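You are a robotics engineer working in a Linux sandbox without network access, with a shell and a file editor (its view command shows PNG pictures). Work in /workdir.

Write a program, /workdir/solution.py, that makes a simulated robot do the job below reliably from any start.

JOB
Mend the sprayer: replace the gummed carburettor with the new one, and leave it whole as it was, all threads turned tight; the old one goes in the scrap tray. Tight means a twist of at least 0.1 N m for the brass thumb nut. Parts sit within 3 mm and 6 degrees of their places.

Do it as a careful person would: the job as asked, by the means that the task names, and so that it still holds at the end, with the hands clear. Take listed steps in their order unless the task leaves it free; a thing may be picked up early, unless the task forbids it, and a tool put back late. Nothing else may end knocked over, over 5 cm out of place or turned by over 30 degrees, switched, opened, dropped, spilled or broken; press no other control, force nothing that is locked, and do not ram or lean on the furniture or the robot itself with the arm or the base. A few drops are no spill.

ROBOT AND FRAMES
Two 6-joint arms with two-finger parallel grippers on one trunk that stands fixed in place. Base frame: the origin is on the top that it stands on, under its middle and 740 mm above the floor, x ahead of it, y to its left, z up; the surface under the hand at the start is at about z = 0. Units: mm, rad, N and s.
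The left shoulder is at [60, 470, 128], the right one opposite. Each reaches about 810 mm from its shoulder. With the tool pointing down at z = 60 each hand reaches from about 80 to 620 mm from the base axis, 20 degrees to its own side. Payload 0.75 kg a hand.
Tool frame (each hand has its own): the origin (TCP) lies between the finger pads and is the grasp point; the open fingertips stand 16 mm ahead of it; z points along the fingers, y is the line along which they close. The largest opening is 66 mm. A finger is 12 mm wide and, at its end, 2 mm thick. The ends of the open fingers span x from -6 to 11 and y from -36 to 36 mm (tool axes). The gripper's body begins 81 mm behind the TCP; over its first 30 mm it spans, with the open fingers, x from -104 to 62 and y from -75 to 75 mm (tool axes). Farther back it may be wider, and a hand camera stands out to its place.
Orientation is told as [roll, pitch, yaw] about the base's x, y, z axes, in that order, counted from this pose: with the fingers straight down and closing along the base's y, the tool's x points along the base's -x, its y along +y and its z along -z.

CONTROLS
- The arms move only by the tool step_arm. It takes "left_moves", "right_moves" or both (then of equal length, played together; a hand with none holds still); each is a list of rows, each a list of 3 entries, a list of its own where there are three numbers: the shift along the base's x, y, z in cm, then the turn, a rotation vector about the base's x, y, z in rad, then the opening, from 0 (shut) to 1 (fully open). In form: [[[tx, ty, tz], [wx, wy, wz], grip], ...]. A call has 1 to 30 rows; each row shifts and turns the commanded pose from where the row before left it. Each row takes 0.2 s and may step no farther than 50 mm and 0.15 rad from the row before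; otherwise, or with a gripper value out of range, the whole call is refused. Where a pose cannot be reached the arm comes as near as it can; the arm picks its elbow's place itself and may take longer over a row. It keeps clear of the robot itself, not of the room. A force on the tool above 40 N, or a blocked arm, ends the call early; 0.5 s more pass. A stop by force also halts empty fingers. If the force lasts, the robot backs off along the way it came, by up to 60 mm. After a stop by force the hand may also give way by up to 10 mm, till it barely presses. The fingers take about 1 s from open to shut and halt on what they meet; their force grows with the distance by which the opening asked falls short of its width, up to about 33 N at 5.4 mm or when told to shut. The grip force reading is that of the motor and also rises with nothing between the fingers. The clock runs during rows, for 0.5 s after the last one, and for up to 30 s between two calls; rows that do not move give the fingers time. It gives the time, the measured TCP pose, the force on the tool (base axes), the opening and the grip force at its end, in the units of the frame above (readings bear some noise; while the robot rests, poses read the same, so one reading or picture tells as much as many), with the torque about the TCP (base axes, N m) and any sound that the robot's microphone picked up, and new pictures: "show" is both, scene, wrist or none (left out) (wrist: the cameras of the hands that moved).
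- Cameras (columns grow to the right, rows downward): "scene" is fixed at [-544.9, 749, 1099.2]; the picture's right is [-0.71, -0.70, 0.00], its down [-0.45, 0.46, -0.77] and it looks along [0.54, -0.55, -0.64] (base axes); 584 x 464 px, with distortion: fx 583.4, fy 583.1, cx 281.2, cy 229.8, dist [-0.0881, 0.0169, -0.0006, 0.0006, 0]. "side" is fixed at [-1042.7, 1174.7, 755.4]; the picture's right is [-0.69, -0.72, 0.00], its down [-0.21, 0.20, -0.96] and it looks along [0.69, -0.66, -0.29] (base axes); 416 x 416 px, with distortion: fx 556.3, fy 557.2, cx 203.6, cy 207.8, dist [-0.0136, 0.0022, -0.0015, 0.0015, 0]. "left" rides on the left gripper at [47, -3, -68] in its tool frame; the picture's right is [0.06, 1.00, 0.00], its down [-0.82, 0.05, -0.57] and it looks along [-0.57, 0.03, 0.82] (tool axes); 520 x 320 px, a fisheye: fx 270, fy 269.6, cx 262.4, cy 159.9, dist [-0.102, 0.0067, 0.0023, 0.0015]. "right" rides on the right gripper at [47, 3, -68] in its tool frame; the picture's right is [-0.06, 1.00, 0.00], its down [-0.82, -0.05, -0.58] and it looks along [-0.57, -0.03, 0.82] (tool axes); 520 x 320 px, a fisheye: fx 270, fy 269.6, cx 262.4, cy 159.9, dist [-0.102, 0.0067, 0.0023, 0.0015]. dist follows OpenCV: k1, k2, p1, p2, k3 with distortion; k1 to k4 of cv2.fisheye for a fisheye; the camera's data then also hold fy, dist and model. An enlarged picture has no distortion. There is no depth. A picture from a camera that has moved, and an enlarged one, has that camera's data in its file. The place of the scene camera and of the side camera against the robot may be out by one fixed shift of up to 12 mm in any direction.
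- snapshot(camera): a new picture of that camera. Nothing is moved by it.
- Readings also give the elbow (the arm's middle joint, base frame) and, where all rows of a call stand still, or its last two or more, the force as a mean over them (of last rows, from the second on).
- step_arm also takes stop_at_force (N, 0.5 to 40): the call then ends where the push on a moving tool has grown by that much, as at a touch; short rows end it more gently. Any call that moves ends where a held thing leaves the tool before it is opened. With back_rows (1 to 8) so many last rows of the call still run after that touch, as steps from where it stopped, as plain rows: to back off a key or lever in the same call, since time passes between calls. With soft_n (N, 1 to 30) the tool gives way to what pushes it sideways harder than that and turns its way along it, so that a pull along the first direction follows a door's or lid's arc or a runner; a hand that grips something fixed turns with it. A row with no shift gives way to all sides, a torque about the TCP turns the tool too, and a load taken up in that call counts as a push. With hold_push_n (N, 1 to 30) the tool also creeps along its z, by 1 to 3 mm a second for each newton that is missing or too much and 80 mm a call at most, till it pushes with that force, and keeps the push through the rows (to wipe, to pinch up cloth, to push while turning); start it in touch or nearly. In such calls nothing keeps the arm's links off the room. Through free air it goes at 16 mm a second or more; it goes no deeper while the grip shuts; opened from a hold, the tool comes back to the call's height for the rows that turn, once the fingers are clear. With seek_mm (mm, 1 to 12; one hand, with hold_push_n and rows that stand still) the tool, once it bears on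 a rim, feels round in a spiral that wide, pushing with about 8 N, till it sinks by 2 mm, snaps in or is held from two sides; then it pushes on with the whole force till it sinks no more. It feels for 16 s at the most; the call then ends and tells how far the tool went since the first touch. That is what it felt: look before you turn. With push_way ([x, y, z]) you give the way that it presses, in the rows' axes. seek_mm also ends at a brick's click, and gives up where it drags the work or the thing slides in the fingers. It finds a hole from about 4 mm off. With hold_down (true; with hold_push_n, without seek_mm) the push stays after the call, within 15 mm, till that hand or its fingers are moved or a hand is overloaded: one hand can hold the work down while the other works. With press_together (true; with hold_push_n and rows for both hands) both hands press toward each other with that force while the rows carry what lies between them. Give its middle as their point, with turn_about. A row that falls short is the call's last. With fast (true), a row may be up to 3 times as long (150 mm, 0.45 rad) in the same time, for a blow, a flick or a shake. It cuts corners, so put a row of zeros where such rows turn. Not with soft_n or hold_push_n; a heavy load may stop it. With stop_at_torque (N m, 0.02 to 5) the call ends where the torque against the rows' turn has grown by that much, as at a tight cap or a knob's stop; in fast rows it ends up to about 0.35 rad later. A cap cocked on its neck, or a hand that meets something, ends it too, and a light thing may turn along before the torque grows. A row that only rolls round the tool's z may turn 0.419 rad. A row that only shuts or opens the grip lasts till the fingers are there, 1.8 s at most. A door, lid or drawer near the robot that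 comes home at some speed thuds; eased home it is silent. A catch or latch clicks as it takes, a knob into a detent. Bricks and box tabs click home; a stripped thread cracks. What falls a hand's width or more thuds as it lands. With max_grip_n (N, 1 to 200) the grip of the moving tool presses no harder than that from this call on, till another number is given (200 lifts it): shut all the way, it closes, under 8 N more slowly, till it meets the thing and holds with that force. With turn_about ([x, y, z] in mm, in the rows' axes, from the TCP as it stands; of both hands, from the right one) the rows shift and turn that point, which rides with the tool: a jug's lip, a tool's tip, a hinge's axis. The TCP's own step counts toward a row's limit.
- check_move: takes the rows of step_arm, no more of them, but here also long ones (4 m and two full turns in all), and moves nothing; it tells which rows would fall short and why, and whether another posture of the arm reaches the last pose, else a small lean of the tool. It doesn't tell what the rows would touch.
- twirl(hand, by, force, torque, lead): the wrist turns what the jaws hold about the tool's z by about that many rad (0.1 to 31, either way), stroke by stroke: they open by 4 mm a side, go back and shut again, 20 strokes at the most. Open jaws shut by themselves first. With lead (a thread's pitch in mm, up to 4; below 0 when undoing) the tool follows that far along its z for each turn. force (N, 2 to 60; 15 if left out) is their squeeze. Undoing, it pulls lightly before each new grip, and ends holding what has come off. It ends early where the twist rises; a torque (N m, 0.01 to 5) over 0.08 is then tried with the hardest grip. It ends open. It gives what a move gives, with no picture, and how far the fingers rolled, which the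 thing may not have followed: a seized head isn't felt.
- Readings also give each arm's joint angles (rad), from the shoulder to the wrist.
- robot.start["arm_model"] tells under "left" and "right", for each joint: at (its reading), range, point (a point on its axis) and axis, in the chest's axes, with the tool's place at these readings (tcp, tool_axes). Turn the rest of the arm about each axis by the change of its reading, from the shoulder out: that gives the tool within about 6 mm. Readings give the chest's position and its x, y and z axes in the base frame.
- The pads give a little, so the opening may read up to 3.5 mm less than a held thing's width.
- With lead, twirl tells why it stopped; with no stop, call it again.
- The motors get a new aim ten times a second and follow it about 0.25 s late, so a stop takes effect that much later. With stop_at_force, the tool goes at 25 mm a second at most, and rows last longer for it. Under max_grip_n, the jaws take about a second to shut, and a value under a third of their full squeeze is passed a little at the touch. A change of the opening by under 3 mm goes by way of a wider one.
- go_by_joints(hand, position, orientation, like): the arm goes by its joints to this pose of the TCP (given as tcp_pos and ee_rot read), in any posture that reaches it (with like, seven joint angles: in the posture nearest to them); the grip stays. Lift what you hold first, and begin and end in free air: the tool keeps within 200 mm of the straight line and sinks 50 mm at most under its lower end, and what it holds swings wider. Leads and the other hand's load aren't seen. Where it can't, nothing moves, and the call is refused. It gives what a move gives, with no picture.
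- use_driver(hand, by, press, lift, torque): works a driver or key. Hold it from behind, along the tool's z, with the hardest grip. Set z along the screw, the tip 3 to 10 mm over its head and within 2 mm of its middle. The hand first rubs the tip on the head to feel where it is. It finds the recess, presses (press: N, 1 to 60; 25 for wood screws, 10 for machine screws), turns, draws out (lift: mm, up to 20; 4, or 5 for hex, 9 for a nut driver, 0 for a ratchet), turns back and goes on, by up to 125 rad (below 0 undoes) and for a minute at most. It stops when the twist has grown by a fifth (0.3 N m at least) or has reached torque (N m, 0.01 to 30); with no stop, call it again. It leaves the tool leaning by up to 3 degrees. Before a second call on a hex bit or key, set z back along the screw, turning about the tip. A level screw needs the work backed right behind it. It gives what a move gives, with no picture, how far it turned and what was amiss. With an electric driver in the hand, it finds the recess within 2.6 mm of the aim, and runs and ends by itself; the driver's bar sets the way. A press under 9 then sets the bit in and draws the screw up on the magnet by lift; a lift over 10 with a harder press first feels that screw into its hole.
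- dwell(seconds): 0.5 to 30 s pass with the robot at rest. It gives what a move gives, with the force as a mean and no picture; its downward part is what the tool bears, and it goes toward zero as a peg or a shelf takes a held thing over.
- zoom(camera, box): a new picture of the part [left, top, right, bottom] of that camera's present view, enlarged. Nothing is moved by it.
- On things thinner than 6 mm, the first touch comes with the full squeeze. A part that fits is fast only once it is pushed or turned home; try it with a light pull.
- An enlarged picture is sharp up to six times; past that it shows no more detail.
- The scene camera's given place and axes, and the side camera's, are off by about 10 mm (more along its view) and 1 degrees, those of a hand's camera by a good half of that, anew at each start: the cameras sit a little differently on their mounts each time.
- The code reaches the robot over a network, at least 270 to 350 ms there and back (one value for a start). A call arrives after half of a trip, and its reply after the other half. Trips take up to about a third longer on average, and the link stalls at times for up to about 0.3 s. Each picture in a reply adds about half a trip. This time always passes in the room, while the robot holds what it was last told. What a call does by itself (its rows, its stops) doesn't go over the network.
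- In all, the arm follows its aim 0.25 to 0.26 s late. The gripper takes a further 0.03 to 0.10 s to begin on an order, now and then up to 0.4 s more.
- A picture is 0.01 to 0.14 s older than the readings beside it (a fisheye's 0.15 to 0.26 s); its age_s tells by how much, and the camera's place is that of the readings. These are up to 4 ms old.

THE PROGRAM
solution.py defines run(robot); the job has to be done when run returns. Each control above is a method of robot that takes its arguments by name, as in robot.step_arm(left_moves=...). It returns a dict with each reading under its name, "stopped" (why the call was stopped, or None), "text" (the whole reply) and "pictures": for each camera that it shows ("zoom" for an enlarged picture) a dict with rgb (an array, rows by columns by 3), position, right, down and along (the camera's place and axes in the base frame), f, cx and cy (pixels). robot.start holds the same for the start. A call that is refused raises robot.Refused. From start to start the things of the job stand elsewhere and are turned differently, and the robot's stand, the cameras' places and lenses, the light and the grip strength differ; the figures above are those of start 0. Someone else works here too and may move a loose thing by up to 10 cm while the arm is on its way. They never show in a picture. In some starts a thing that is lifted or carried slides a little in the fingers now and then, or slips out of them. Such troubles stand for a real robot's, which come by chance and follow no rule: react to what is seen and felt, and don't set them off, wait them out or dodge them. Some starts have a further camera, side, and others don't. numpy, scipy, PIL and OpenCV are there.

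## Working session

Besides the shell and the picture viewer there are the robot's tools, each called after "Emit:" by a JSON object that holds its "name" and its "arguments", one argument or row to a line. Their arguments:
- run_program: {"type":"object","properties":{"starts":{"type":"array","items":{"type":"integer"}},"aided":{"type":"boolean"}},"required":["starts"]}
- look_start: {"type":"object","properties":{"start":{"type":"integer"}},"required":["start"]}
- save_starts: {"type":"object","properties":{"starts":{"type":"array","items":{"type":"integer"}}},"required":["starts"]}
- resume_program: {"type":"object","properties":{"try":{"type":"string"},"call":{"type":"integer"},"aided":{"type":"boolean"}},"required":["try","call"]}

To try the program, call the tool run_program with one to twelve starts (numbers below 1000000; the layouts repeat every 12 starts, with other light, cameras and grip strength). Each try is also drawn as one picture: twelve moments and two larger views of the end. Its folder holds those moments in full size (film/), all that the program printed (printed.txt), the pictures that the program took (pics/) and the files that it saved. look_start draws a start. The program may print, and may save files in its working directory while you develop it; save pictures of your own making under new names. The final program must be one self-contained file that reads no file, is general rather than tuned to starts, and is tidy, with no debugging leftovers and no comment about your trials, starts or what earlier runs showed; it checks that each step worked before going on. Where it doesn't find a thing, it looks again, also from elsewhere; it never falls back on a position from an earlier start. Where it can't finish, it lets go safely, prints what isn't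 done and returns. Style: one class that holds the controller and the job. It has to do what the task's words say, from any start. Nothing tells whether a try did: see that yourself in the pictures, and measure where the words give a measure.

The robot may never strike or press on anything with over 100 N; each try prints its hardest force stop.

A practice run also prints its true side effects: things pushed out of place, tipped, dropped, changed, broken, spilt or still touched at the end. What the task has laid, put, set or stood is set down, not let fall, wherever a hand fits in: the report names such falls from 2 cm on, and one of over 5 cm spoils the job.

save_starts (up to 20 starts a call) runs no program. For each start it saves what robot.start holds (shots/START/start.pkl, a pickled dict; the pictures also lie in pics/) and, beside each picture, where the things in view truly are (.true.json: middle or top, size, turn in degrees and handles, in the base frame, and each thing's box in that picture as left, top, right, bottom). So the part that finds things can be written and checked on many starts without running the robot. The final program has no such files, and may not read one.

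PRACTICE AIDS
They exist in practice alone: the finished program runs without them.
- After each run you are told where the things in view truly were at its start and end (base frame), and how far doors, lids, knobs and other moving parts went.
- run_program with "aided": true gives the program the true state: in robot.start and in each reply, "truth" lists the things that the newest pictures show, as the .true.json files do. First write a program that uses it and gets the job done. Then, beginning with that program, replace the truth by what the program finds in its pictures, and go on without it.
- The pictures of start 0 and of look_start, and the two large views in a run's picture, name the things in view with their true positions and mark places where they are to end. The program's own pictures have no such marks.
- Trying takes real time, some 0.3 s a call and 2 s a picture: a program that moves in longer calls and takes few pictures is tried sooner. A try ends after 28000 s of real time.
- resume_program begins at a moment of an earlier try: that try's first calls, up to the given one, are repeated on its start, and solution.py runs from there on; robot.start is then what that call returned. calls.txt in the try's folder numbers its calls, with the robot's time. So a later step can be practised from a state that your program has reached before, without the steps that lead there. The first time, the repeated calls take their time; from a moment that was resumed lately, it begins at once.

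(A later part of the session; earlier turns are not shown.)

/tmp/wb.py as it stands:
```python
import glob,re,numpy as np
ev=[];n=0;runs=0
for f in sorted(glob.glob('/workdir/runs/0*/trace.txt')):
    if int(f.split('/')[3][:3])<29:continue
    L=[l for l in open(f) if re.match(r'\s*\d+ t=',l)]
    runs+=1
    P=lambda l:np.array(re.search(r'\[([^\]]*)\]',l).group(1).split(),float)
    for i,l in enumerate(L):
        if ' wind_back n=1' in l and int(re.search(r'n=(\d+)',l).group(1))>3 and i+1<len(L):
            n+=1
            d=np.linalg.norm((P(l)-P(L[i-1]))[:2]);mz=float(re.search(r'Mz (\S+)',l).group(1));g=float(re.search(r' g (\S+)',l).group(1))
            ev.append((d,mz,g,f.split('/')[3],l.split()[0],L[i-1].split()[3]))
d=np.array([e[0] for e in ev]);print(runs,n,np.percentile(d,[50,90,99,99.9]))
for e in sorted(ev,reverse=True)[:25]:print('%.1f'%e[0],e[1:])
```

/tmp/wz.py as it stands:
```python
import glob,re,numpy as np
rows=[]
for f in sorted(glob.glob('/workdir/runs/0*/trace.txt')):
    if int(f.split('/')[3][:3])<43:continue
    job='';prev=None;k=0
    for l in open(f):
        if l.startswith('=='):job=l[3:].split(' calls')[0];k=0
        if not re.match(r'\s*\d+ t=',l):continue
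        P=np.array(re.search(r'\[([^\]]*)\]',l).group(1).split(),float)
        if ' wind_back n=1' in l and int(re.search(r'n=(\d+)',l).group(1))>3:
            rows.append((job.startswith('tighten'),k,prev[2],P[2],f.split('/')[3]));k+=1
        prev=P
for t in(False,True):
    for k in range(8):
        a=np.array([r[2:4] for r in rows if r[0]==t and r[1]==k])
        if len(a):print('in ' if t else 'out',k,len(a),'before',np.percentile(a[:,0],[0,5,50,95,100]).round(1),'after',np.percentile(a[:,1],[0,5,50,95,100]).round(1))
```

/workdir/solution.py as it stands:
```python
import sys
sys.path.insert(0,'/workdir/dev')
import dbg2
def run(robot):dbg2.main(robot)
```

Emit:
{"name": "run_program", "arguments": {
  "starts": [424,425,426,427,428,429,430,431,432,433,434,435]
}}

```text
start 424: the program ran to its end; ended at 841 s after 379 calls; force stops 0; side effects: none; picture: runs/052_start424/film.png
truly, at the start (base frame, mm): new carburettor middle [208.0, -155.0, 16.0], turned -162.0 degrees; cream filter housing middle [145.0, -40.0, 178.0], turned -90.0 degrees; black filter cover middle [145.0, -40.0, 194.0], turned -90.0 degrees; brass thumb nut middle [145.0, -18.0, 211.0], turned -90.0 degrees; brass thumb nut middle [145.0, -62.0, 211.0], turned -90.0 degrees; gummed carburettor middle [140.0, -40.0, 157.0], turned -90.0 degrees; scrap tray top [39.0, -201.0, 4.0], turned -112.0 degrees; scrap tray middle [39.0, -201.0, 12.0], turned -112.0 degrees
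truly, at the end (base frame, mm): new carburettor middle [140.0, -41.0, 157.0], turned -89.0 degrees; cream filter housing middle [145.0, -40.0, 178.0], turned -89.0 degrees; black filter cover middle [146.0, -41.0, 194.0], turned -90.0 degrees; brass thumb nut middle [145.0, -18.0, 211.0], turned 100.0 degrees; brass thumb nut middle [145.0, -62.0, 211.0], turned -40.0 degrees; gummed carburettor middle [28.0, -199.0, 19.0], turned -80.0 degrees; scrap tray top [39.0, -201.0, 4.0], turned -112.0 degrees; carburettor leaflet middle [402.0, 81.0, 133.0], turned -85.0 degrees
The sprayer is mended.

start 425: the program ran to its end; ended at 875 s after 387 calls; force stops 0; side effects: none; picture: runs/052_start425/film.png
truly, at the start (base frame, mm): new carburettor middle [-3.0, -147.0, 15.0], turned -36.0 degrees; cream filter housing middle [145.0, -40.0, 178.0], turned -90.0 degrees; black filter cover middle [145.0, -40.0, 194.0], turned -90.0 degrees; brass thumb nut middle [145.0, -18.0, 211.0], turned -90.0 degrees; brass thumb nut middle [145.0, -62.0, 211.0], turned -90.0 degrees; gummed carburettor middle [140.0, -40.0, 157.0], turned -90.0 degrees; scrap tray top [142.0, -291.0, 4.0], turned -101.0 degrees; scrap tray middle [142.0, -291.0, 12.0], turned -101.0 degrees
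truly, at the end (base frame, mm): new carburettor middle [140.0, -40.0, 157.0], turned -90.0 degrees; cream filter housing middle [145.0, -41.0, 178.0], turned -88.0 degrees; black filter cover middle [145.0, -41.0, 194.0], turned -88.0 degrees; brass thumb nut middle [145.0, -18.0, 211.0], turned 27.0 degrees; brass thumb nut middle [145.0, -62.0, 211.0], turned -10.0 degrees; gummed carburettor middle [141.0, -284.0, 19.0], turned -104.0 degrees; scrap tray top [142.0, -291.0, 4.0], turned -101.0 degrees; scrap tray middle [142.0, -291.0, 12.0], turned -101.0 degrees
The sprayer is mended.

start 426: the program ran to its end; ended at 1235 s after 633 calls; force stops 0; side effects: none; picture: runs/052_start426/film.png
truly, at the start (base frame, mm): new carburettor middle [302.0, -26.0, 15.0], turned -3.0 degrees; cream filter housing middle [155.0, 40.0, 178.0], turned 90.0 degrees; black filter cover middle [155.0, 40.0, 194.0], turned 90.0 degrees; brass thumb nut middle [155.0, 18.0, 211.0], turned 90.0 degrees; brass thumb nut middle [155.0, 62.0, 211.0], turned 90.0 degrees; gummed carburettor middle [159.0, 40.0, 157.0], turned 90.0 degrees; scrap tray top [230.0, 286.0, 4.0], turned 75.0 degrees; scrap tray middle [230.0, 286.0, 12.0], turned 75.0 degrees
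truly, at the end (base frame, mm): new carburettor middle [159.0, 41.0, 157.0], turned 90.0 degrees; cream filter housing middle [154.0, 41.0, 178.0], turned 90.0 degrees; yellow filter foam middle [155.0, 41.0, 186.0], turned 90.0 degrees; black filter cover middle [154.0, 41.0, 194.0], turned 90.0 degrees; brass thumb nut middle [155.0, 18.0, 211.0], turned 7.0 degrees; brass thumb nut middle [155.0, 62.0, 211.0], turned 62.0 degrees; gummed carburettor middle [234.0, 284.0, 19.0], turned 105.0 degrees; scrap tray top [230.0, 286.0, 4.0], turned 75.0 degrees; scrap tray middle [230.0, 286.0, 12.0], turned 75.0 degrees
Trying to tighten the second nut: stopped in row 8 (left hand): the held thing left the tool; the commanded pose is now the measured one
The sprayer is mended.

start 427: the program ran to its end; ended at 858 s after 395 calls; force stops 0; side effects: none; picture: runs/052_start427/film.png
truly, at the start (base frame, mm): new carburettor middle [160.0, -203.0, 15.0], turned 27.0 degrees; cream filter housing middle [145.0, -40.0, 178.0], turned -90.0 degrees; black filter cover middle [145.0, -40.0, 194.0], turned -90.0 degrees; brass thumb nut middle [145.0, -18.0, 211.0], turned -90.0 degrees; brass thumb nut middle [145.0, -62.0, 211.0], turned -90.0 degrees; gummed carburettor middle [140.0, -40.0, 157.0], turned -90.0 degrees; scrap tray top [28.0, -171.0, 4.0], turned 6.0 degrees
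truly, at the end (base frame, mm): new carburettor middle [140.0, -41.0, 157.0], turned -91.0 degrees; cream filter housing middle [145.0, -41.0, 178.0], turned -88.0 degrees; black filter cover middle [145.0, -41.0, 194.0], turned -88.0 degrees; brass thumb nut middle [145.0, -18.0, 211.0], turned -9.0 degrees; brass thumb nut middle [145.0, -62.0, 211.0], turned 24.0 degrees; gummed carburettor middle [28.0, -169.0, 19.0], turned -143.0 degrees; scrap tray top [28.0, -171.0, 4.0], turned 6.0 degrees
The sprayer is mended.

start 428: the program ran to its end; ended at 931 s after 427 calls; force stops 0; side effects: none; picture: runs/052_start428/film.png
truly, at the start (base frame, mm): new carburettor middle [224.0, -113.0, 15.0], turned -107.0 degrees; cream filter housing middle [145.0, 60.0, 178.0], turned -90.0 degrees; black filter cover middle [145.0, 60.0, 194.0], turned -90.0 degrees; brass thumb nut middle [145.0, 82.0, 211.0], turned -90.0 degrees; brass thumb nut middle [145.0, 38.0, 211.0], turned -90.0 degrees; gummed carburettor middle [141.0, 60.0, 157.0], turned -90.0 degrees; scrap tray top [16.0, -196.0, 4.0], turned 179.0 degrees
truly, at the end (base frame, mm): new carburettor middle [141.0, 61.0, 157.0], turned -90.0 degrees; cream filter housing middle [145.0, 60.0, 178.0], turned -88.0 degrees; yellow filter foam middle [144.0, 61.0, 186.0], turned -88.0 degrees; black filter cover middle [145.0, 59.0, 194.0], turned -88.0 degrees; brass thumb nut middle [145.0, 82.0, 211.0], turned 64.0 degrees; brass thumb nut middle [145.0, 38.0, 211.0], turned -22.0 degrees; gummed carburettor middle [12.0, -198.0, 19.0], turned -149.0 degrees; scrap tray top [16.0, -196.0, 4.0], turned 179.0 degrees; carburettor leaflet middle [410.0, -68.0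, 133.0], turned -81.0 degrees
The sprayer is mended.

start 429: the program ran to its end; ended at 857 s after 385 calls; force stops 0; side effects: none; picture: runs/052_start429/film.png
truly, at the start (base frame, mm): new carburettor middle [277.0, 192.0, 15.0], turned -44.0 degrees; cream filter housing middle [155.0, 40.0, 178.0], turned 90.0 degrees; black filter cover middle [155.0, 40.0, 194.0], turned 90.0 degrees; brass thumb nut middle [155.0, 18.0, 211.0], turned 90.0 degrees; brass thumb nut middle [155.0, 62.0, 211.0], turned 90.0 degrees; gummed carburettor middle [159.0, 40.0, 157.0], turned 90.0 degrees; scrap tray top [235.0, 390.0, 4.0], turned 90.0 degrees; scrap tray middle [235.0, 390.0, 12.0], turned 90.0 degrees
truly, at the end (base frame, mm): new carburettor middle [159.0, 41.0, 157.0], turned 91.0 degrees; cream filter housing middle [155.0, 41.0, 178.0], turned 92.0 degrees; yellow filter foam middle [155.0, 40.0, 186.0], turned 92.0 degrees; black filter cover middle [155.0, 39.0, 194.0], turned 92.0 degrees; brass thumb nut middle [155.0, 18.0, 211.0], turned -50.0 degrees; brass thumb nut middle [155.0, 62.0, 211.0], turned -170.0 degrees; gummed carburettor middle [244.0, 388.0, 19.0], turned 151.0 degrees; scrap tray top [235.0, 390.0, 4.0], turned 90.0 degrees; scrap tray middle [235.0, 390.0, 12.0], turned 90.0 degrees
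The sprayer is mended.

start 430: the program ran to its end; ended at 971 s after 420 calls; force stops 0; side effects: none; picture: runs/052_start430/film.png
truly, at the start (base frame, mm): new carburettor middle [38.0, 120.0, 15.0], turned -140.0 degrees; cream filter housing middle [145.0, 60.0, 178.0], turned -90.0 degrees; yellow filter foam middle [145.0, 60.0, 186.0], turned -90.0 degrees; black filter cover middle [145.0, 60.0, 194.0], turned -90.0 degrees; brass thumb nut middle [145.0, 82.0, 211.0], turned -90.0 degrees; brass thumb nut middle [145.0, 38.0, 211.0], turned -90.0 degrees; gummed carburettor middle [141.0, 60.0, 157.0], turned -90.0 degrees; scrap tray top [44.0, -165.0, 4.0], turned 147.0 degrees; carburettor leaflet middle [351.0, 72.0, 133.0], turned -89.0 degrees
truly, at the end (base frame, mm): new carburettor middle [140.0, 61.0, 157.0], turned -90.0 degrees; cream filter housing middle [145.0, 61.0, 178.0], turned -88.0 degrees; yellow filter foam middle [146.0, 62.0, 186.0], turned -88.0 degrees; black filter cover middle [145.0, 60.0, 194.0], turned -88.0 degrees; brass thumb nut middle [145.0, 82.0, 211.0], turned -124.0 degrees; brass thumb nut middle [145.0, 38.0, 211.0], turned 10.0 degrees; gummed carburettor middle [42.0, -157.0, 19.0], turned 151.0 degrees; scrap tray top [44.0, -165.0, 4.0], turned 147.0 degrees; carburettor leaflet middle [351.0, 72.0, 133.0], turned -89.0 degrees
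The sprayer is mended.

start 431: the program ran to its end; ended at 887 s after 394 calls; force stops 0; side effects: none; picture: runs/052_start431/film.png
truly, at the start (base frame, mm): new carburettor middle [222.0, -207.0, 15.0], turned -18.0 degrees; cream filter housing middle [145.0, -40.0, 178.0], turned -90.0 degrees; black filter cover middle [145.0, -40.0, 194.0], turned -90.0 degrees; brass thumb nut middle [145.0, -18.0, 211.0], turned -90.0 degrees; brass thumb nut middle [145.0, -62.0, 211.0], turned -90.0 degrees; gummed carburettor middle [140.0, -40.0, 157.0], turned -90.0 degrees; scrap tray top [19.0, -224.0, 4.0], turned -179.0 degrees
truly, at the end (base frame, mm): new carburettor middle [140.0, -41.0, 157.0], turned -90.0 degrees; cream filter housing middle [144.0, -40.0, 178.0], turned -90.0 degrees; black filter cover middle [144.0, -41.0, 194.0], turned -90.0 degrees; brass thumb nut middle [145.0, -18.0, 211.0], turned -9.0 degrees; brass thumb nut middle [145.0, -62.0, 211.0], turned 17.0 degrees; gummed carburettor middle [14.0, -228.0, 19.0], turned -60.0 degrees; scrap tray top [19.0, -224.0, 4.0], turned -179.0 degrees; carburettor leaflet middle [439.0, 86.0, 133.0], turned -109.0 degrees
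The sprayer is mended.

start 432: the program ran to its end; ended at 998 s after 453 calls; force stops 0; side effects: none; picture: runs/052_start432/film.png
truly, at the start (base frame, mm): new carburettor middle [179.0, -92.0, 15.0], turned -15.0 degrees; cream filter housing middle [145.0, 60.0, 178.0], turned -90.0 degrees; black filter cover middle [145.0, 60.0, 194.0], turned -90.0 degrees; brass thumb nut middle [145.0, 82.0, 211.0], turned -90.0 degrees; brass thumb nut middle [145.0, 38.0, 211.0], turned -90.0 degrees; gummed carburettor middle [141.0, 60.0, 157.0], turned -90.0 degrees; scrap tray top [37.0, -207.0, 4.0], turned 125.0 degrees; carburettor leaflet middle [435.0, 63.0, 133.0], turned -80.0 degrees; scrap tray middle [37.0, -207.0, 12.0], turned 125.0 degrees
truly, at the end (base frame, mm): new carburettor middle [141.0, 60.0, 157.0], turned -91.0 degrees; cream filter housing middle [144.0, 61.0, 178.0], turned -90.0 degrees; yellow filter foam middle [145.0, 61.0, 186.0], turned -90.0 degrees; black filter cover middle [144.0, 61.0, 194.0], turned -91.0 degrees; brass thumb nut middle [145.0, 82.0, 211.0], turned 65.0 degrees; brass thumb nut middle [145.0, 38.0, 211.0], turned -29.0 degrees; gummed carburettor middle [33.0, -203.0, 19.0], turned 122.0 degrees; scrap tray top [37.0, -207.0, 4.0], turned 124.0 degrees; carburettor leaflet middle [435.0, 63.0, 133.0], turned -80.0 degrees
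The sprayer is mended.

start 433: the program ran to its end; ended at 1434 s after 704 calls; force stops 0; side effects: none; picture: runs/052_start433/film.png
truly, at the start (base frame, mm): new carburettor middle [126.0, -248.0, 15.0], turned -90.0 degrees; cream filter housing middle [145.0, 60.0, 178.0], turned -90.0 degrees; black filter cover middle [145.0, 60.0, 194.0], turned -90.0 degrees; brass thumb nut middle [145.0, 82.0, 211.0], turned -90.0 degrees; brass thumb nut middle [145.0, 38.0, 211.0], turned -90.0 degrees; gummed carburettor middle [141.0, 60.0, 157.0], turned -90.0 degrees; scrap tray top [181.0, -116.0, 4.0], turned 171.0 degrees; carburettor leaflet middle [408.0, -5.0, 133.0], turned -80.0 degrees; scrap tray middle [181.0, -116.0, 12.0], turned 171.0 degrees
truly, at the end (base frame, mm): new carburettor middle [141.0, 61.0, 157.0], turned -89.0 degrees; cream filter housing middle [145.0, 61.0, 178.0], turned -90.0 degrees; yellow filter foam middle [145.0, 61.0, 186.0], turned -90.0 degrees; black filter cover middle [145.0, 61.0, 194.0], turned -90.0 degrees; brass thumb nut middle [145.0, 82.0, 211.0], turned 49.0 degrees; brass thumb nut middle [145.0, 38.0, 211.0], turned 11.0 degrees; gummed carburettor middle [188.0, -119.0, 19.0], turned -159.0 degrees; scrap tray top [181.0, -116.0, 4.0], turned 171.0 degrees
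Trying to fit the new carburettor: the new carburettor has left the fingers
Trying to fit the new carburettor: stopped in row 1 (right hand): the held thing left the tool; the commanded pose is now the measured one
The sprayer is mended.

start 434: the program ran to its end; ended at 963 s after 447 calls; force stops 0; side effects: none; picture: runs/052_start434/film.png
truly, at the start (base frame, mm): new carburettor middle [205.0, -102.0, 15.0], turned -6.0 degrees; cream filter housing middle [145.0, 60.0, 178.0], turned -90.0 degrees; yellow filter foam middle [145.0, 60.0, 186.0], turned -90.0 degrees; black filter cover middle [145.0, 60.0, 194.0], turned -90.0 degrees; brass thumb nut middle [145.0, 82.0, 211.0], turned -90.0 degrees; brass thumb nut middle [145.0, 38.0, 211.0], turned -90.0 degrees; gummed carburettor middle [141.0, 60.0, 157.0], turned -90.0 degrees; scrap tray top [13.0, -211.0, 4.0], turned 110.0 degrees; carburettor leaflet middle [445.0, 32.0, 133.0], turned -106.0 degrees
truly, at the end (base frame, mm): new carburettor middle [140.0, 61.0, 157.0], turned -91.0 degrees; cream filter housing middle [145.0, 61.0, 178.0], turned -88.0 degrees; yellow filter foam middle [145.0, 60.0, 186.0], turned -89.0 degrees; black filter cover middle [145.0, 59.0, 194.0], turned -88.0 degrees; brass thumb nut middle [145.0, 82.0, 211.0], turned -138.0 degrees; brass thumb nut middle [145.0, 38.0, 211.0], turned 9.0 degrees; gummed carburettor middle [4.0, -203.0, 19.0], turned -103.0 degrees; scrap tray top [13.0, -211.0, 4.0], turned 110.0 degrees
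The sprayer is mended.

start 435: the program ran to its end; ended at 838 s after 391 calls; force stops 0; side effects: none; picture: runs/052_start435/film.png
truly, at the start (base frame, mm): new carburettor middle [257.0, 176.0, 15.0], turned -119.0 degrees; cream filter housing middle [155.0, 40.0, 178.0], turned 90.0 degrees; black filter cover middle [155.0, 40.0, 194.0], turned 90.0 degrees; brass thumb nut middle [155.0, 18.0, 211.0], turned 90.0 degrees; brass thumb nut middle [155.0, 62.0, 211.0], turned 90.0 degrees; gummed carburettor middle [159.0, 40.0, 157.0], turned 90.0 degrees; scrap tray top [235.0, 390.0, 4.0], turned 90.0 degrees; scrap tray middle [235.0, 390.0, 12.0], turned 90.0 degrees
truly, at the end (base frame, mm): new carburettor middle [159.0, 41.0, 157.0], turned 89.0 degrees; cream filter housing middle [154.0, 41.0, 178.0], turned 90.0 degrees; yellow filter foam middle [154.0, 41.0, 186.0], turned 90.0 degrees; black filter cover middle [155.0, 41.0, 194.0], turned 90.0 degrees; brass thumb nut middle [155.0, 18.0, 211.0], turned 1.0 degrees; brass thumb nut middle [155.0, 62.0, 211.0], turned -170.0 degrees; gummed carburettor middle [236.0, 373.0, 19.0], turned 117.0 degrees; scrap tray top [235.0, 390.0, 4.0], turned 90.0 degrees; scrap tray middle [235.0, 390.0, 12.0], turned 90.0 degrees
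The sprayer is mended.
```

```bash
cd /workdir; sed 's/<43/<52/' /tmp/wz.py > /tmp/wz2.py; python /tmp/wz2.py; sed 's/<29/<52/' /tmp/wb.py > /tmp/wb2.py; python /tmp/wb2.py | head -8; for r in runs/052_*; do echo $r; grep " r step\| l step" $r/trace.txt | sed 's/.*Mz //' | awk '{printf "%s ",$1}'; echo; done; cp prog.py dev/prog_v13.py
```

```text
out 0 24 before [224.2 224.2 225.3 226.7 226.9] after [223.9 224.3 225.2 227.1 227.3]
out 1 24 before [224.6 224.8 226.  228.2 228.4] after [224.5 225.  226.2 227.5 228. ]
out 2 24 before [225.3 225.4 227.  228.6 229. ] after [222.5 224.8 227.1 228.6 229.1]
out 3 24 before [223.  225.7 227.8 229.5 229.8] after [224.3 225.  227.2 229.1 229.7]
out 4 24 before [226.  226.  227.2 229.8 230.4] after [223.3 223.7 225.6 227.8 228.1]
out 5 24 before [224.5 224.6 226.4 228.4 228.5] after [221.8 221.9 223.  225.9 227.8]
in  0 24 before [223.8 226.3 227.2 231.5 235.1] after [222.7 222.9 226.2 230.5 231.2]
in  1 24 before [222.4 222.7 226.2 230.  230.4] after [221.9 224.3 227.  230.8 230.9]
in  2 24 before [224.4 224.9 226.8 228.1 228.6] after [222.6 223.3 226.8 231.6 232.7]
in  3 24 before [222.4 222.5 226.4 231.5 231.7] after [224.3 224.8 227.  231.9 232.2]
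in  4 24 before [223.8 224.1 226.4 230.4 231.6] after [224.5 224.8 227.  231.4 232.4]
in  5 24 before [224.3 224.5 226.  227.4 228.1] after [222.6 223.3 226.6 231.7 232.3]
in  6 24 before [221.3 222.4 226.6 230.6 231.2] after [221.3 221.4 225.7 230.7 233.5]
in  7 1 before [224.5 224.5 224.5 224.5 224.5] after [221.5 221.5 221.5 221.5 221.5]
12 313 [1.33416641 2.58762942 3.84919944 4.79627005]
5.0 (-0.03, 0.0, '052_start428', '312', 'comes_off')
4.3 (0.02, 0.0, '052_start425', '272', 'comes_off')
4.0 (0.0, 0.0, '052_start430', '321', 'run_down')
3.9 (0.0, 0.0, '052_start426', '299', 'comes_off')
3.8 (0.01, 0.1, '052_start428', '341', 'run_down')
3.7 (0.02, 0.1, '052_start427', '363', 'run_down')
3.7 (-0.02, 0.0, '052_start428', '326', 'run_down')
runs/052_start424
0.01 0.01 0.02 0.03 -0.03 0.09 0.07 0.1 0.24 0.33 0.35 0.01 -0.05 0.01 -0.01 -0.03 0.08 0.2 0.28 0.34 
runs/052_start425
0.06 0.02 0.02 0.01 -0.02 0.04 0.16 0.15 0.27 0.29 0.32 -0.01 0.05 -0.01 0.01 0.02 0.11 0.04 0.14 0.23 0.26 0.24 
runs/052_start426
-0.02 0.01 -0.01 0.01 0.07 0.3 0.19 0.16 0.19 -0.02 0.02 0.01 0.01 0.01 0.22 0.28 0.29 
runs/052_start427
0.0 -0.02 0.03 0.03 0.02 0.08 0.03 0.17 0.3 0.26 0.31 0.0 -0.02 0.01 -0.03 0.01 0.11 0.04 0.14 0.2 0.26 0.3 
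runs/052_start428
-0.03 0.04 -0.02 0.0 0.01 0.24 0.28 0.33 -0.02 -0.01 0.03 -0.01 0.01 0.08 0.06 0.19 0.24 0.26 
runs/052_start429
-0.02 0.03 0.01 0.04 -0.01 0.18 0.25 0.25 0.0 0.01 0.04 0.01 0.0 0.14 0.08 0.01 0.07 0.2 0.24 0.28 
runs/052_start430
-0.01 0.02 0.0 -0.01 0.02 0.05 0.18 0.26 0.25 0.02 0.04 0.02 0.02 0.02 0.15 0.1 0.11 0.19 0.2 0.25 
runs/052_start431
0.04 0.04 0.02 0.03 0.01 0.0 0.17 0.17 0.25 0.33 0.29 0.05 0.05 0.03 0.03 0.0 0.18 0.18 0.13 0.1 0.05 0.11 0.21 0.32 0.38 
runs/052_start432
-0.05 0.03 0.03 0.03 -0.02 0.3 0.31 0.32 0.02 -0.02 0.02 0.02 0.03 0.23 0.22 0.2 
runs/052_start433
0.01 0.0 0.01 0.05 0.03 0.11 0.07 0.06 0.21 0.28 0.28 0.02 0.05 0.02 0.02 0.0 0.09 0.01 0.09 0.2 0.21 0.25 
runs/052_start434
-0.02 0.05 0.06 0.04 -0.02 0.15 0.08 0.0 0.1 0.18 0.2 0.23 0.26 0.02 0.0 0.02 -0.01 -0.02 0.08 0.03 0.12 0.15 0.21 0.28 0.35 
runs/052_start435
-0.03 0.03 0.03 0.0 0.01 0.25 0.25 0.26 0.02 -0.01 0.0 0.02 0.04 0.24 0.16 0.14 0.1 0.11 0.21 0.29 
```

View /workdir/runs/052_start433/film.png

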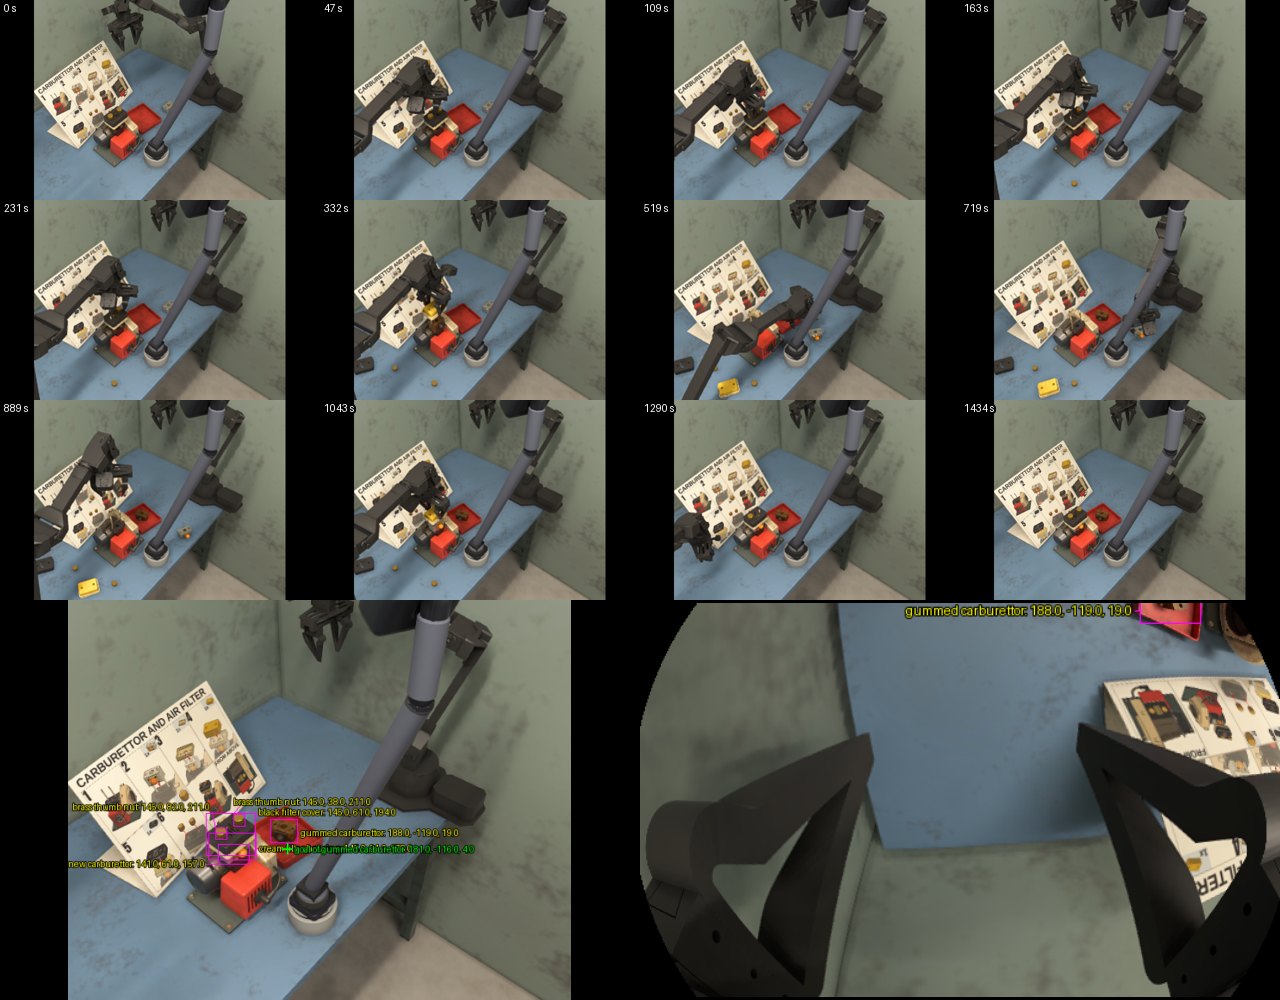

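```bash
cd /workdir; cp prog.py solution.py; python -c "import ast;ast.parse(open('solution.py').read())"; grep -n "open(\|import " solution.py; sed -n 1,30p solution.py
```

```text
2:from itertools import product
3:from types import SimpleNamespace
5:import cv2
6:import numpy as np
7:from scipy.spatial.transform import Rotation
"""Mends the sprayer: swaps its gummed carburettor for the new one and puts filter and nuts back."""
from itertools import product
from types import SimpleNamespace

import cv2
import numpy as np
from scipy.spatial.transform import Rotation

# ---------------------------------------------------------------- poses

UP = np.array([0, 0, 1.0])


def pose(p=(0, 0, 0), R=None):
    T = np.eye(4)
    T[:3, 3] = p
    if R is not None:
        T[:3, :3] = R
    return T


def rx(a):
    c, s = np.cos(a), np.sin(a)
    return np.array([[1, 0, 0], [0, c, -s], [0, s, c]])


def ry(a):
    c, s = np.cos(a), np.sin(a)
    return np.array([[c, 0, s], [0, 1, 0], [-s, 0, c]])
```

Emit:
{"name": "run_program", "arguments": {
  "starts": [600,601,602,603,604,605,606,607,608,609,610,611]
}}

```text
start 600: the program ran to its end; ended at 964 s after 448 calls; force stops 0; side effects: none; picture: runs/053_start600/film.png
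truly, at the start (base frame, mm): new carburettor middle [179.0, -92.0, 15.0], turned -15.0 degrees; cream filter housing middle [145.0, 60.0, 178.0], turned -90.0 degrees; black filter cover middle [145.0, 60.0, 194.0], turned -90.0 degrees; brass thumb nut middle [145.0, 82.0, 211.0], turned -90.0 degrees; brass thumb nut middle [145.0, 38.0, 211.0], turned -90.0 degrees; gummed carburettor middle [141.0, 60.0, 157.0], turned -90.0 degrees; scrap tray top [37.0, -207.0, 4.0], turned 125.0 degrees
truly, at the end (base frame, mm): new carburettor middle [140.0, 61.0, 157.0], turned -91.0 degrees; cream filter housing middle [145.0, 61.0, 178.0], turned -89.0 degrees; yellow filter foam middle [145.0, 61.0, 186.0], turned -88.0 degrees; black filter cover middle [145.0, 59.0, 194.0], turned -88.0 degrees; brass thumb nut middle [145.0, 82.0, 211.0], turned -135.0 degrees; brass thumb nut middle [145.0, 38.0, 211.0], turned -58.0 degrees; gummed carburettor middle [30.0, -208.0, 19.0], turned -59.0 degrees; scrap tray top [37.0, -207.0, 4.0], turned 125.0 degrees; carburettor leaflet middle [435.0, 63.0, 133.0], turned -80.0 degrees
The sprayer is mended.

start 601: the program ran to its end; ended at 975 s after 461 calls; force stops 0; side effects: none; picture: runs/053_start601/film.png
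truly, at the start (base frame, mm): new carburettor middle [126.0, -248.0, 15.0], turned -90.0 degrees; cream filter housing middle [145.0, 60.0, 178.0], turned -90.0 degrees; yellow filter foam middle [145.0, 60.0, 186.0], turned -90.0 degrees; black filter cover middle [145.0, 60.0, 194.0], turned -90.0 degrees; brass thumb nut middle [145.0, 82.0, 211.0], turned -90.0 degrees; brass thumb nut middle [145.0, 38.0, 211.0], turned -90.0 degrees; gummed carburettor middle [141.0, 60.0, 157.0], turned -90.0 degrees; scrap tray top [181.0, -116.0, 4.0], turned 171.0 degrees; carburettor leaflet middle [408.0, -5.0, 133.0], turned -80.0 degrees; scrap tray middle [181.0, -116.0, 12.0], turned 171.0 degrees
truly, at the end (base frame, mm): new carburettor middle [140.0, 60.0, 157.0], turned -91.0 degrees; cream filter housing middle [145.0, 61.0, 178.0], turned -90.0 degrees; yellow filter foam middle [145.0, 61.0, 186.0], turned -91.0 degrees; black filter cover middle [145.0, 60.0, 194.0], turned -90.0 degrees; brass thumb nut middle [145.0, 82.0, 211.0], turned 12.0 degrees; brass thumb nut middle [145.0, 38.0, 211.0], turned 12.0 degrees; gummed carburettor middle [180.0, -119.0, 19.0], turned -128.0 degrees; scrap tray top [181.0, -116.0, 4.0], turned 171.0 degrees
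The sprayer is mended.

start 602: the program ran to its end; ended at 1010 s after 465 calls; force stops 0; side effects: none; picture: runs/053_start602/film.png
truly, at the start (base frame, mm): new carburettor middle [205.0, -102.0, 15.0], turned -6.0 degrees; cream filter housing middle [145.0, 60.0, 178.0], turned -90.0 degrees; black filter cover middle [145.0, 60.0, 194.0], turned -90.0 degrees; brass thumb nut middle [145.0, 82.0, 211.0], turned -90.0 degrees; brass thumb nut middle [145.0, 38.0, 211.0], turned -90.0 degrees; gummed carburettor middle [141.0, 60.0, 157.0], turned -90.0 degrees; scrap tray top [13.0, -211.0, 4.0], turned 110.0 degrees; carburettor leaflet middle [445.0, 32.0, 133.0], turned -106.0 degrees
truly, at the end (base frame, mm): new carburettor middle [140.0, 61.0, 157.0], turned -90.0 degrees; cream filter housing middle [146.0, 61.0, 178.0], turned -89.0 degrees; yellow filter foam middle [146.0, 61.0, 186.0], turned -89.0 degrees; black filter cover middle [145.0, 60.0, 194.0], turned -88.0 degrees; brass thumb nut middle [145.0, 82.0, 211.0], turned 20.0 degrees; brass thumb nut middle [145.0, 38.0, 211.0], turned -59.0 degrees; gummed carburettor middle [5.0, -206.0, 19.0], turned -103.0 degrees; scrap tray top [13.0, -211.0, 4.0], turned 110.0 degrees
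The sprayer is mended.

start 603: the program ran to its end; ended at 836 s after 380 calls; force stops 0; side effects: none; picture: runs/053_start603/film.png
truly, at the start (base frame, mm): new carburettor middle [257.0, 176.0, 15.0], turned -119.0 degrees; cream filter housing middle [155.0, 40.0, 178.0], turned 90.0 degrees; black filter cover middle [155.0, 40.0, 194.0], turned 90.0 degrees; brass thumb nut middle [155.0, 18.0, 211.0], turned 90.0 degrees; brass thumb nut middle [155.0, 62.0, 211.0], turned 90.0 degrees; gummed carburettor middle [159.0, 40.0, 157.0], turned 90.0 degrees; scrap tray top [235.0, 390.0, 4.0], turned 90.0 degrees; scrap tray middle [235.0, 390.0, 12.0], turned 90.0 degrees
truly, at the end (base frame, mm): new carburettor middle [159.0, 40.0, 157.0], turned 88.0 degrees; cream filter housing middle [155.0, 40.0, 178.0], turned 89.0 degrees; yellow filter foam middle [155.0, 41.0, 186.0], turned 89.0 degrees; black filter cover middle [154.0, 41.0, 194.0], turned 90.0 degrees; brass thumb nut middle [155.0, 18.0, 211.0], turned -143.0 degrees; brass thumb nut middle [155.0, 62.0, 211.0], turned -142.0 degrees; gummed carburettor middle [238.0, 376.0, 19.0], turned 118.0 degrees; scrap tray top [235.0, 390.0, 4.0], turned 90.0 degrees; scrap tray middle [235.0, 390.0, 12.0], turned 90.0 degrees
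The sprayer is mended.

start 604: the program ran to its end; ended at 829 s after 385 calls; force stops 0; side effects: none; picture: runs/053_start604/film.png
truly, at the start (base frame, mm): new carburettor middle [208.0, -155.0, 16.0], turned -162.0 degrees; cream filter housing middle [145.0, -40.0, 178.0], turned -90.0 degrees; black filter cover middle [145.0, -40.0, 194.0], turned -90.0 degrees; brass thumb nut middle [145.0, -18.0, 211.0], turned -90.0 degrees; brass thumb nut middle [145.0, -62.0, 211.0], turned -90.0 degrees; gummed carburettor middle [141.0, -40.0, 157.0], turned -90.0 degrees; scrap tray top [39.0, -201.0, 4.0], turned -112.0 degrees
truly, at the end (base frame, mm): new carburettor middle [140.0, -41.0, 157.0], turned -90.0 degrees; cream filter housing middle [145.0, -40.0, 178.0], turned -89.0 degrees; black filter cover middle [146.0, -40.0, 194.0], turned -90.0 degrees; brass thumb nut middle [145.0, -18.0, 211.0], turned 144.0 degrees; brass thumb nut middle [145.0, -62.0, 211.0], turned -12.0 degrees; gummed carburettor middle [30.0, -200.0, 19.0], turned -80.0 degrees; scrap tray top [39.0, -201.0, 4.0], turned -112.0 degrees; carburettor leaflet middle [402.0, 81.0, 133.0], turned -85.0 degrees
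The sprayer is mended.

start 605: the program ran to its end; ended at 911 s after 401 calls; force stops 0; side effects: none; picture: runs/053_start605/film.png
truly, at the start (base frame, mm): new carburettor middle [-3.0, -147.0, 15.0], turned -36.0 degrees; cream filter housing middle [145.0, -40.0, 178.0], turned -90.0 degrees; black filter cover middle [145.0, -40.0, 194.0], turned -90.0 degrees; brass thumb nut middle [145.0, -18.0, 211.0], turned -90.0 degrees; brass thumb nut middle [145.0, -62.0, 211.0], turned -90.0 degrees; gummed carburettor middle [140.0, -40.0, 157.0], turned -90.0 degrees; scrap tray top [142.0, -291.0, 4.0], turned -101.0 degrees; scrap tray middle [142.0, -291.0, 12.0], turned -101.0 degrees
truly, at the end (base frame, mm): new carburettor middle [140.0, -41.0, 157.0], turned -90.0 degrees; cream filter housing middle [145.0, -40.0, 178.0], turned -91.0 degrees; black filter cover middle [146.0, -40.0, 194.0], turned -90.0 degrees; brass thumb nut middle [145.0, -18.0, 211.0], turned -8.0 degrees; brass thumb nut middle [145.0, -62.0, 211.0], turned -46.0 degrees; gummed carburettor middle [138.0, -277.0, 19.0], turned -104.0 degrees; scrap tray top [142.0, -291.0, 4.0], turned -101.0 degrees; scrap tray middle [142.0, -291.0, 12.0], turned -101.0 degrees
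The sprayer is mended.

start 606: the program ran to its end; ended at 984 s after 472 calls; force stops 0; side effects: none; picture: runs/053_start606/film.png
truly, at the start (base frame, mm): new carburettor middle [302.0, -26.0, 15.0], turned -3.0 degrees; cream filter housing middle [155.0, 40.0, 178.0], turned 90.0 degrees; black filter cover middle [155.0, 40.0, 194.0], turned 90.0 degrees; brass thumb nut middle [155.0, 18.0, 211.0], turned 90.0 degrees; brass thumb nut middle [155.0, 62.0, 211.0], turned 90.0 degrees; gummed carburettor middle [159.0, 40.0, 157.0], turned 90.0 degrees; scrap tray top [230.0, 286.0, 4.0], turned 75.0 degrees; scrap tray middle [230.0, 286.0, 12.0], turned 75.0 degrees
truly, at the end (base frame, mm): new carburettor middle [159.0, 41.0, 157.0], turned 90.0 degrees; cream filter housing middle [154.0, 41.0, 178.0], turned 90.0 degrees; yellow filter foam middle [155.0, 42.0, 186.0], turned 90.0 degrees; black filter cover middle [155.0, 41.0, 194.0], turned 90.0 degrees; brass thumb nut middle [155.0, 18.0, 211.0], turned 4.0 degrees; brass thumb nut middle [155.0, 62.0, 211.0], turned -57.0 degrees; gummed carburettor middle [232.0, 289.0, 19.0], turned 105.0 degrees; scrap tray top [230.0, 286.0, 4.0], turned 75.0 degrees; scrap tray middle [230.0, 286.0, 12.0], turned 75.0 degrees
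The sprayer is mended.

start 607: the program ran to its end; ended at 847 s after 376 calls; force stops 0; side effects: none; picture: runs/053_start607/film.png
truly, at the start (base frame, mm): new carburettor middle [161.0, -203.0, 15.0], turned 27.0 degrees; cream filter housing middle [145.0, -40.0, 178.0], turned -90.0 degrees; black filter cover middle [145.0, -40.0, 194.0], turned -90.0 degrees; brass thumb nut middle [145.0, -18.0, 211.0], turned -90.0 degrees; brass thumb nut middle [145.0, -62.0, 211.0], turned -90.0 degrees; gummed carburettor middle [141.0, -40.0, 157.0], turned -90.0 degrees; scrap tray top [28.0, -171.0, 4.0], turned 6.0 degrees
truly, at the end (base frame, mm): new carburettor middle [140.0, -41.0, 157.0], turned -90.0 degrees; cream filter housing middle [145.0, -41.0, 178.0], turned -89.0 degrees; black filter cover middle [146.0, -41.0, 194.0], turned -89.0 degrees; brass thumb nut middle [145.0, -18.0, 211.0], turned 112.0 degrees; brass thumb nut middle [145.0, -62.0, 211.0], turned 138.0 degrees; gummed carburettor middle [32.0, -171.0, 19.0], turned -144.0 degrees; scrap tray top [28.0, -171.0, 4.0], turned 6.0 degrees
The sprayer is mended.

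start 608: the program ran to its end; ended at 948 s after 426 calls; force stops 0; side effects: none; picture: runs/053_start608/film.png
truly, at the start (base frame, mm): new carburettor middle [224.0, -113.0, 15.0], turned -107.0 degrees; cream filter housing middle [145.0, 60.0, 178.0], turned -90.0 degrees; black filter cover middle [145.0, 60.0, 194.0], turned -90.0 degrees; brass thumb nut middle [145.0, 82.0, 211.0], turned -90.0 degrees; brass thumb nut middle [145.0, 38.0, 211.0], turned -90.0 degrees; gummed carburettor middle [141.0, 60.0, 157.0], turned -90.0 degrees; scrap tray top [16.0, -196.0, 4.0], turned 179.0 degrees; carburettor leaflet middle [410.0, -68.0, 133.0], turned -81.0 degrees; scrap tray middle [16.0, -196.0, 12.0], turned 179.0 degrees
truly, at the end (base frame, mm): new carburettor middle [141.0, 60.0, 157.0], turned -90.0 degrees; cream filter housing middle [145.0, 61.0, 178.0], turned -88.0 degrees; yellow filter foam middle [146.0, 62.0, 186.0], turned -88.0 degrees; black filter cover middle [145.0, 61.0, 194.0], turned -88.0 degrees; brass thumb nut middle [145.0, 82.0, 211.0], turned -138.0 degrees; brass thumb nut middle [145.0, 38.0, 211.0], turned -25.0 degrees; gummed carburettor middle [13.0, -197.0, 19.0], turned -150.0 degrees; scrap tray top [16.0, -196.0, 4.0], turned 179.0 degrees; carburettor leaflet middle [410.0, -68.0, 133.0], turned -81.0 degrees
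The sprayer is mended.

start 609: the program ran to its end; ended at 895 s after 406 calls; force stops 0; side effects: none; picture: runs/053_start609/film.png
truly, at the start (base frame, mm): new carburettor middle [277.0, 192.0, 15.0], turned -44.0 degrees; cream filter housing middle [155.0, 40.0, 178.0], turned 90.0 degrees; black filter cover middle [155.0, 40.0, 194.0], turned 90.0 degrees; brass thumb nut middle [155.0, 18.0, 211.0], turned 90.0 degrees; brass thumb nut middle [155.0, 62.0, 211.0], turned 90.0 degrees; gummed carburettor middle [159.0, 40.0, 157.0], turned 90.0 degrees; scrap tray top [235.0, 390.0, 4.0], turned 90.0 degrees; scrap tray middle [235.0, 390.0, 12.0], turned 90.0 degrees
truly, at the end (base frame, mm): new carburettor middle [159.0, 41.0, 157.0], turned 91.0 degrees; cream filter housing middle [155.0, 41.0, 178.0], turned 91.0 degrees; yellow filter foam middle [154.0, 40.0, 186.0], turned 90.0 degrees; black filter cover middle [154.0, 41.0, 194.0], turned 90.0 degrees; brass thumb nut middle [155.0, 18.0, 211.0], turned -52.0 degrees; brass thumb nut middle [155.0, 62.0, 211.0], turned -54.0 degrees; gummed carburettor middle [247.0, 383.0, 19.0], turned 121.0 degrees; scrap tray top [235.0, 390.0, 4.0], turned 90.0 degrees; scrap tray middle [235.0, 390.0, 12.0], turned 90.0 degrees
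The sprayer is mended.

start 610: the program ran to its end; ended at 900 s after 403 calls; force stops 0; side effects: none; picture: runs/053_start610/film.png
truly, at the start (base frame, mm): new carburettor middle [38.0, 120.0, 15.0], turned -140.0 degrees; cream filter housing middle [145.0, 60.0, 178.0], turned -90.0 degrees; yellow filter foam middle [145.0, 60.0, 186.0], turned -90.0 degrees; black filter cover middle [145.0, 60.0, 194.0], turned -90.0 degrees; brass thumb nut middle [145.0, 82.0, 211.0], turned -90.0 degrees; brass thumb nut middle [145.0, 38.0, 211.0], turned -90.0 degrees; gummed carburettor middle [141.0, 60.0, 157.0], turned -90.0 degrees; scrap tray top [44.0, -165.0, 4.0], turned 147.0 degrees; carburettor leaflet middle [351.0, 72.0, 133.0], turned -89.0 degrees
truly, at the end (base frame, mm): new carburettor middle [140.0, 61.0, 157.0], turned -90.0 degrees; cream filter housing middle [145.0, 61.0, 178.0], turned -88.0 degrees; yellow filter foam middle [145.0, 61.0, 186.0], turned -89.0 degrees; black filter cover middle [144.0, 59.0, 194.0], turned -90.0 degrees; brass thumb nut middle [145.0, 82.0, 211.0], turned 154.0 degrees; brass thumb nut middle [145.0, 38.0, 211.0], turned 40.0 degrees; gummed carburettor middle [44.0, -166.0, 19.0], turned 121.0 degrees; scrap tray top [44.0, -165.0, 4.0], turned 147.0 degrees; carburettor leaflet middle [351.0, 72.0, 133.0], turned -89.0 degrees
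The sprayer is mended.

start 611: the program ran to its end; ended at 941 s after 419 calls; force stops 0; side effects: none; picture: runs/053_start611/film.png
truly, at the start (base frame, mm): new carburettor middle [222.0, -206.0, 15.0], turned -18.0 degrees; cream filter housing middle [145.0, -40.0, 178.0], turned -90.0 degrees; black filter cover middle [145.0, -40.0, 194.0], turned -90.0 degrees; brass thumb nut middle [145.0, -18.0, 211.0], turned -90.0 degrees; brass thumb nut middle [145.0, -62.0, 211.0], turned -90.0 degrees; gummed carburettor middle [141.0, -40.0, 157.0], turned -90.0 degrees; scrap tray top [19.0, -224.0, 4.0], turned -179.0 degrees
truly, at the end (base frame, mm): new carburettor middle [140.0, -41.0, 157.0], turned -89.0 degrees; cream filter housing middle [145.0, -41.0, 178.0], turned -91.0 degrees; black filter cover middle [145.0, -39.0, 194.0], turned -92.0 degrees; brass thumb nut middle [145.0, -18.0, 211.0], turned -94.0 degrees; brass thumb nut middle [145.0, -62.0, 211.0], turned -11.0 degrees; gummed carburettor middle [17.0, -228.0, 19.0], turned -30.0 degrees; scrap tray top [19.0, -224.0, 4.0], turned -179.0 degrees; carburettor leaflet middle [439.0, 86.0, 133.0], turned -109.0 degrees
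Trying to tighten the first nut: the nut has shifted in the fingers
The sprayer is mended.
```

View /workdir/runs/053_start611/film.png

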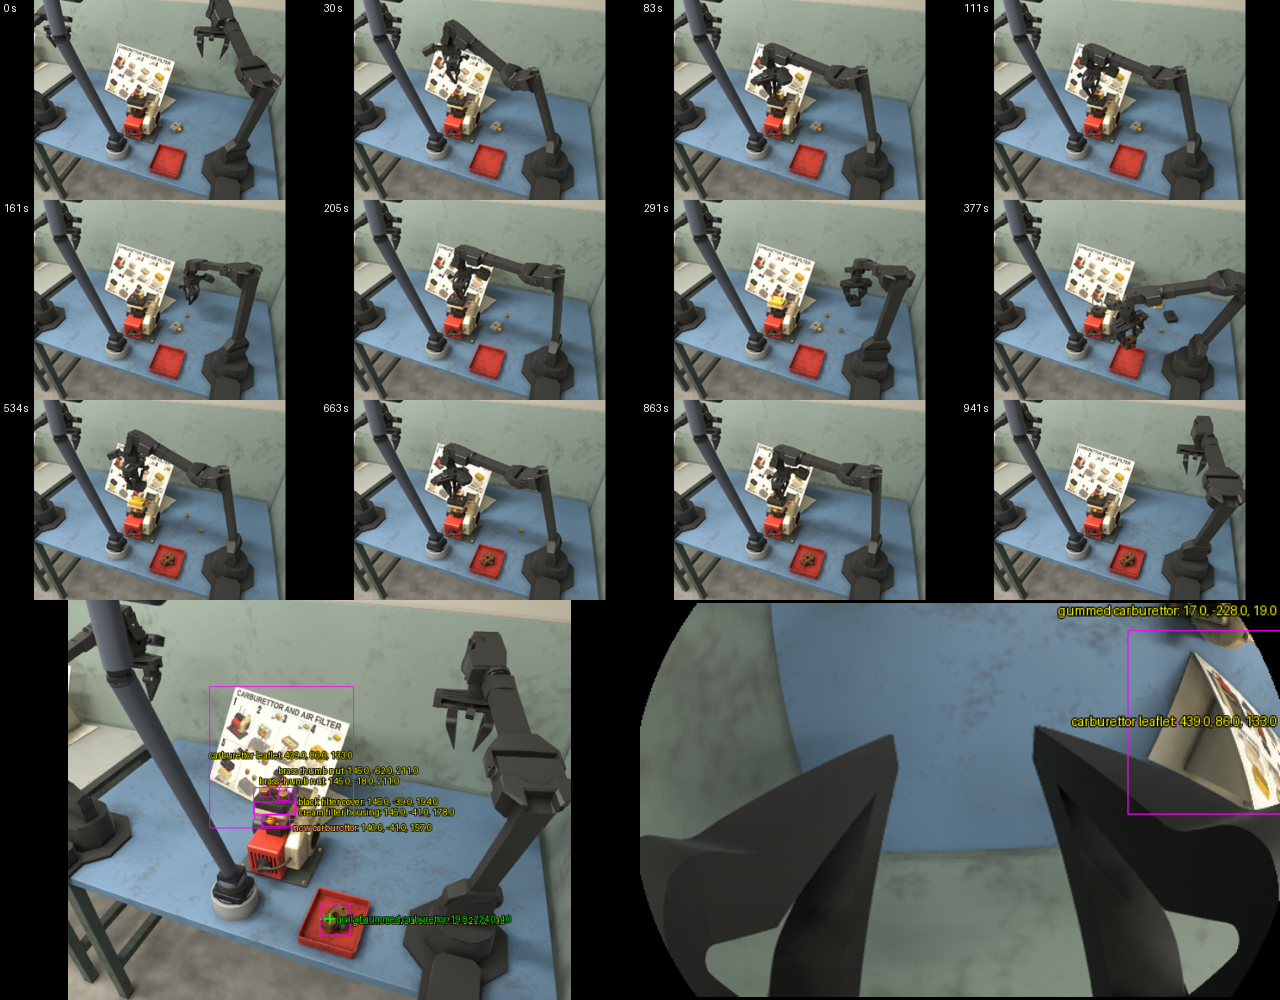

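```bash
cd /workdir; ls runs/053_start611 runs/053_start611/film; tail -12 runs/053_start611/calls.txt | cut -c1-260; cat runs/053_start6*/printed.txt | sort | uniq -c; cmp solution.py prog.py && echo identical
```

```text
runs/053_start611:
calls.txt
film
film.png
pics
printed.txt
solution.py

runs/053_start611/film:
00_0s.png
01_30s.png
02_83s.png
03_111s.png
04_161s.png
05_205s.png
06_291s.png
07_377s.png
08_534s.png
09_663s.png
10_863s.png
11_941s.png
408 924.3 s step_arm
409 925.4 s step_arm
410 926.5 s step_arm
411 927.5 s step_arm
412 928.6 s step_arm
413 929.8 s step_arm
414 931.2 s step_arm
415 932.5 s step_arm
416 933.0 s snapshot
417 933.7 s snapshot
418 935.0 s step_arm
419 941.2 s step_arm
     12 The sprayer is mended.
      1 Trying to tighten the first nut: the nut has shifted in the fingers
identical
```

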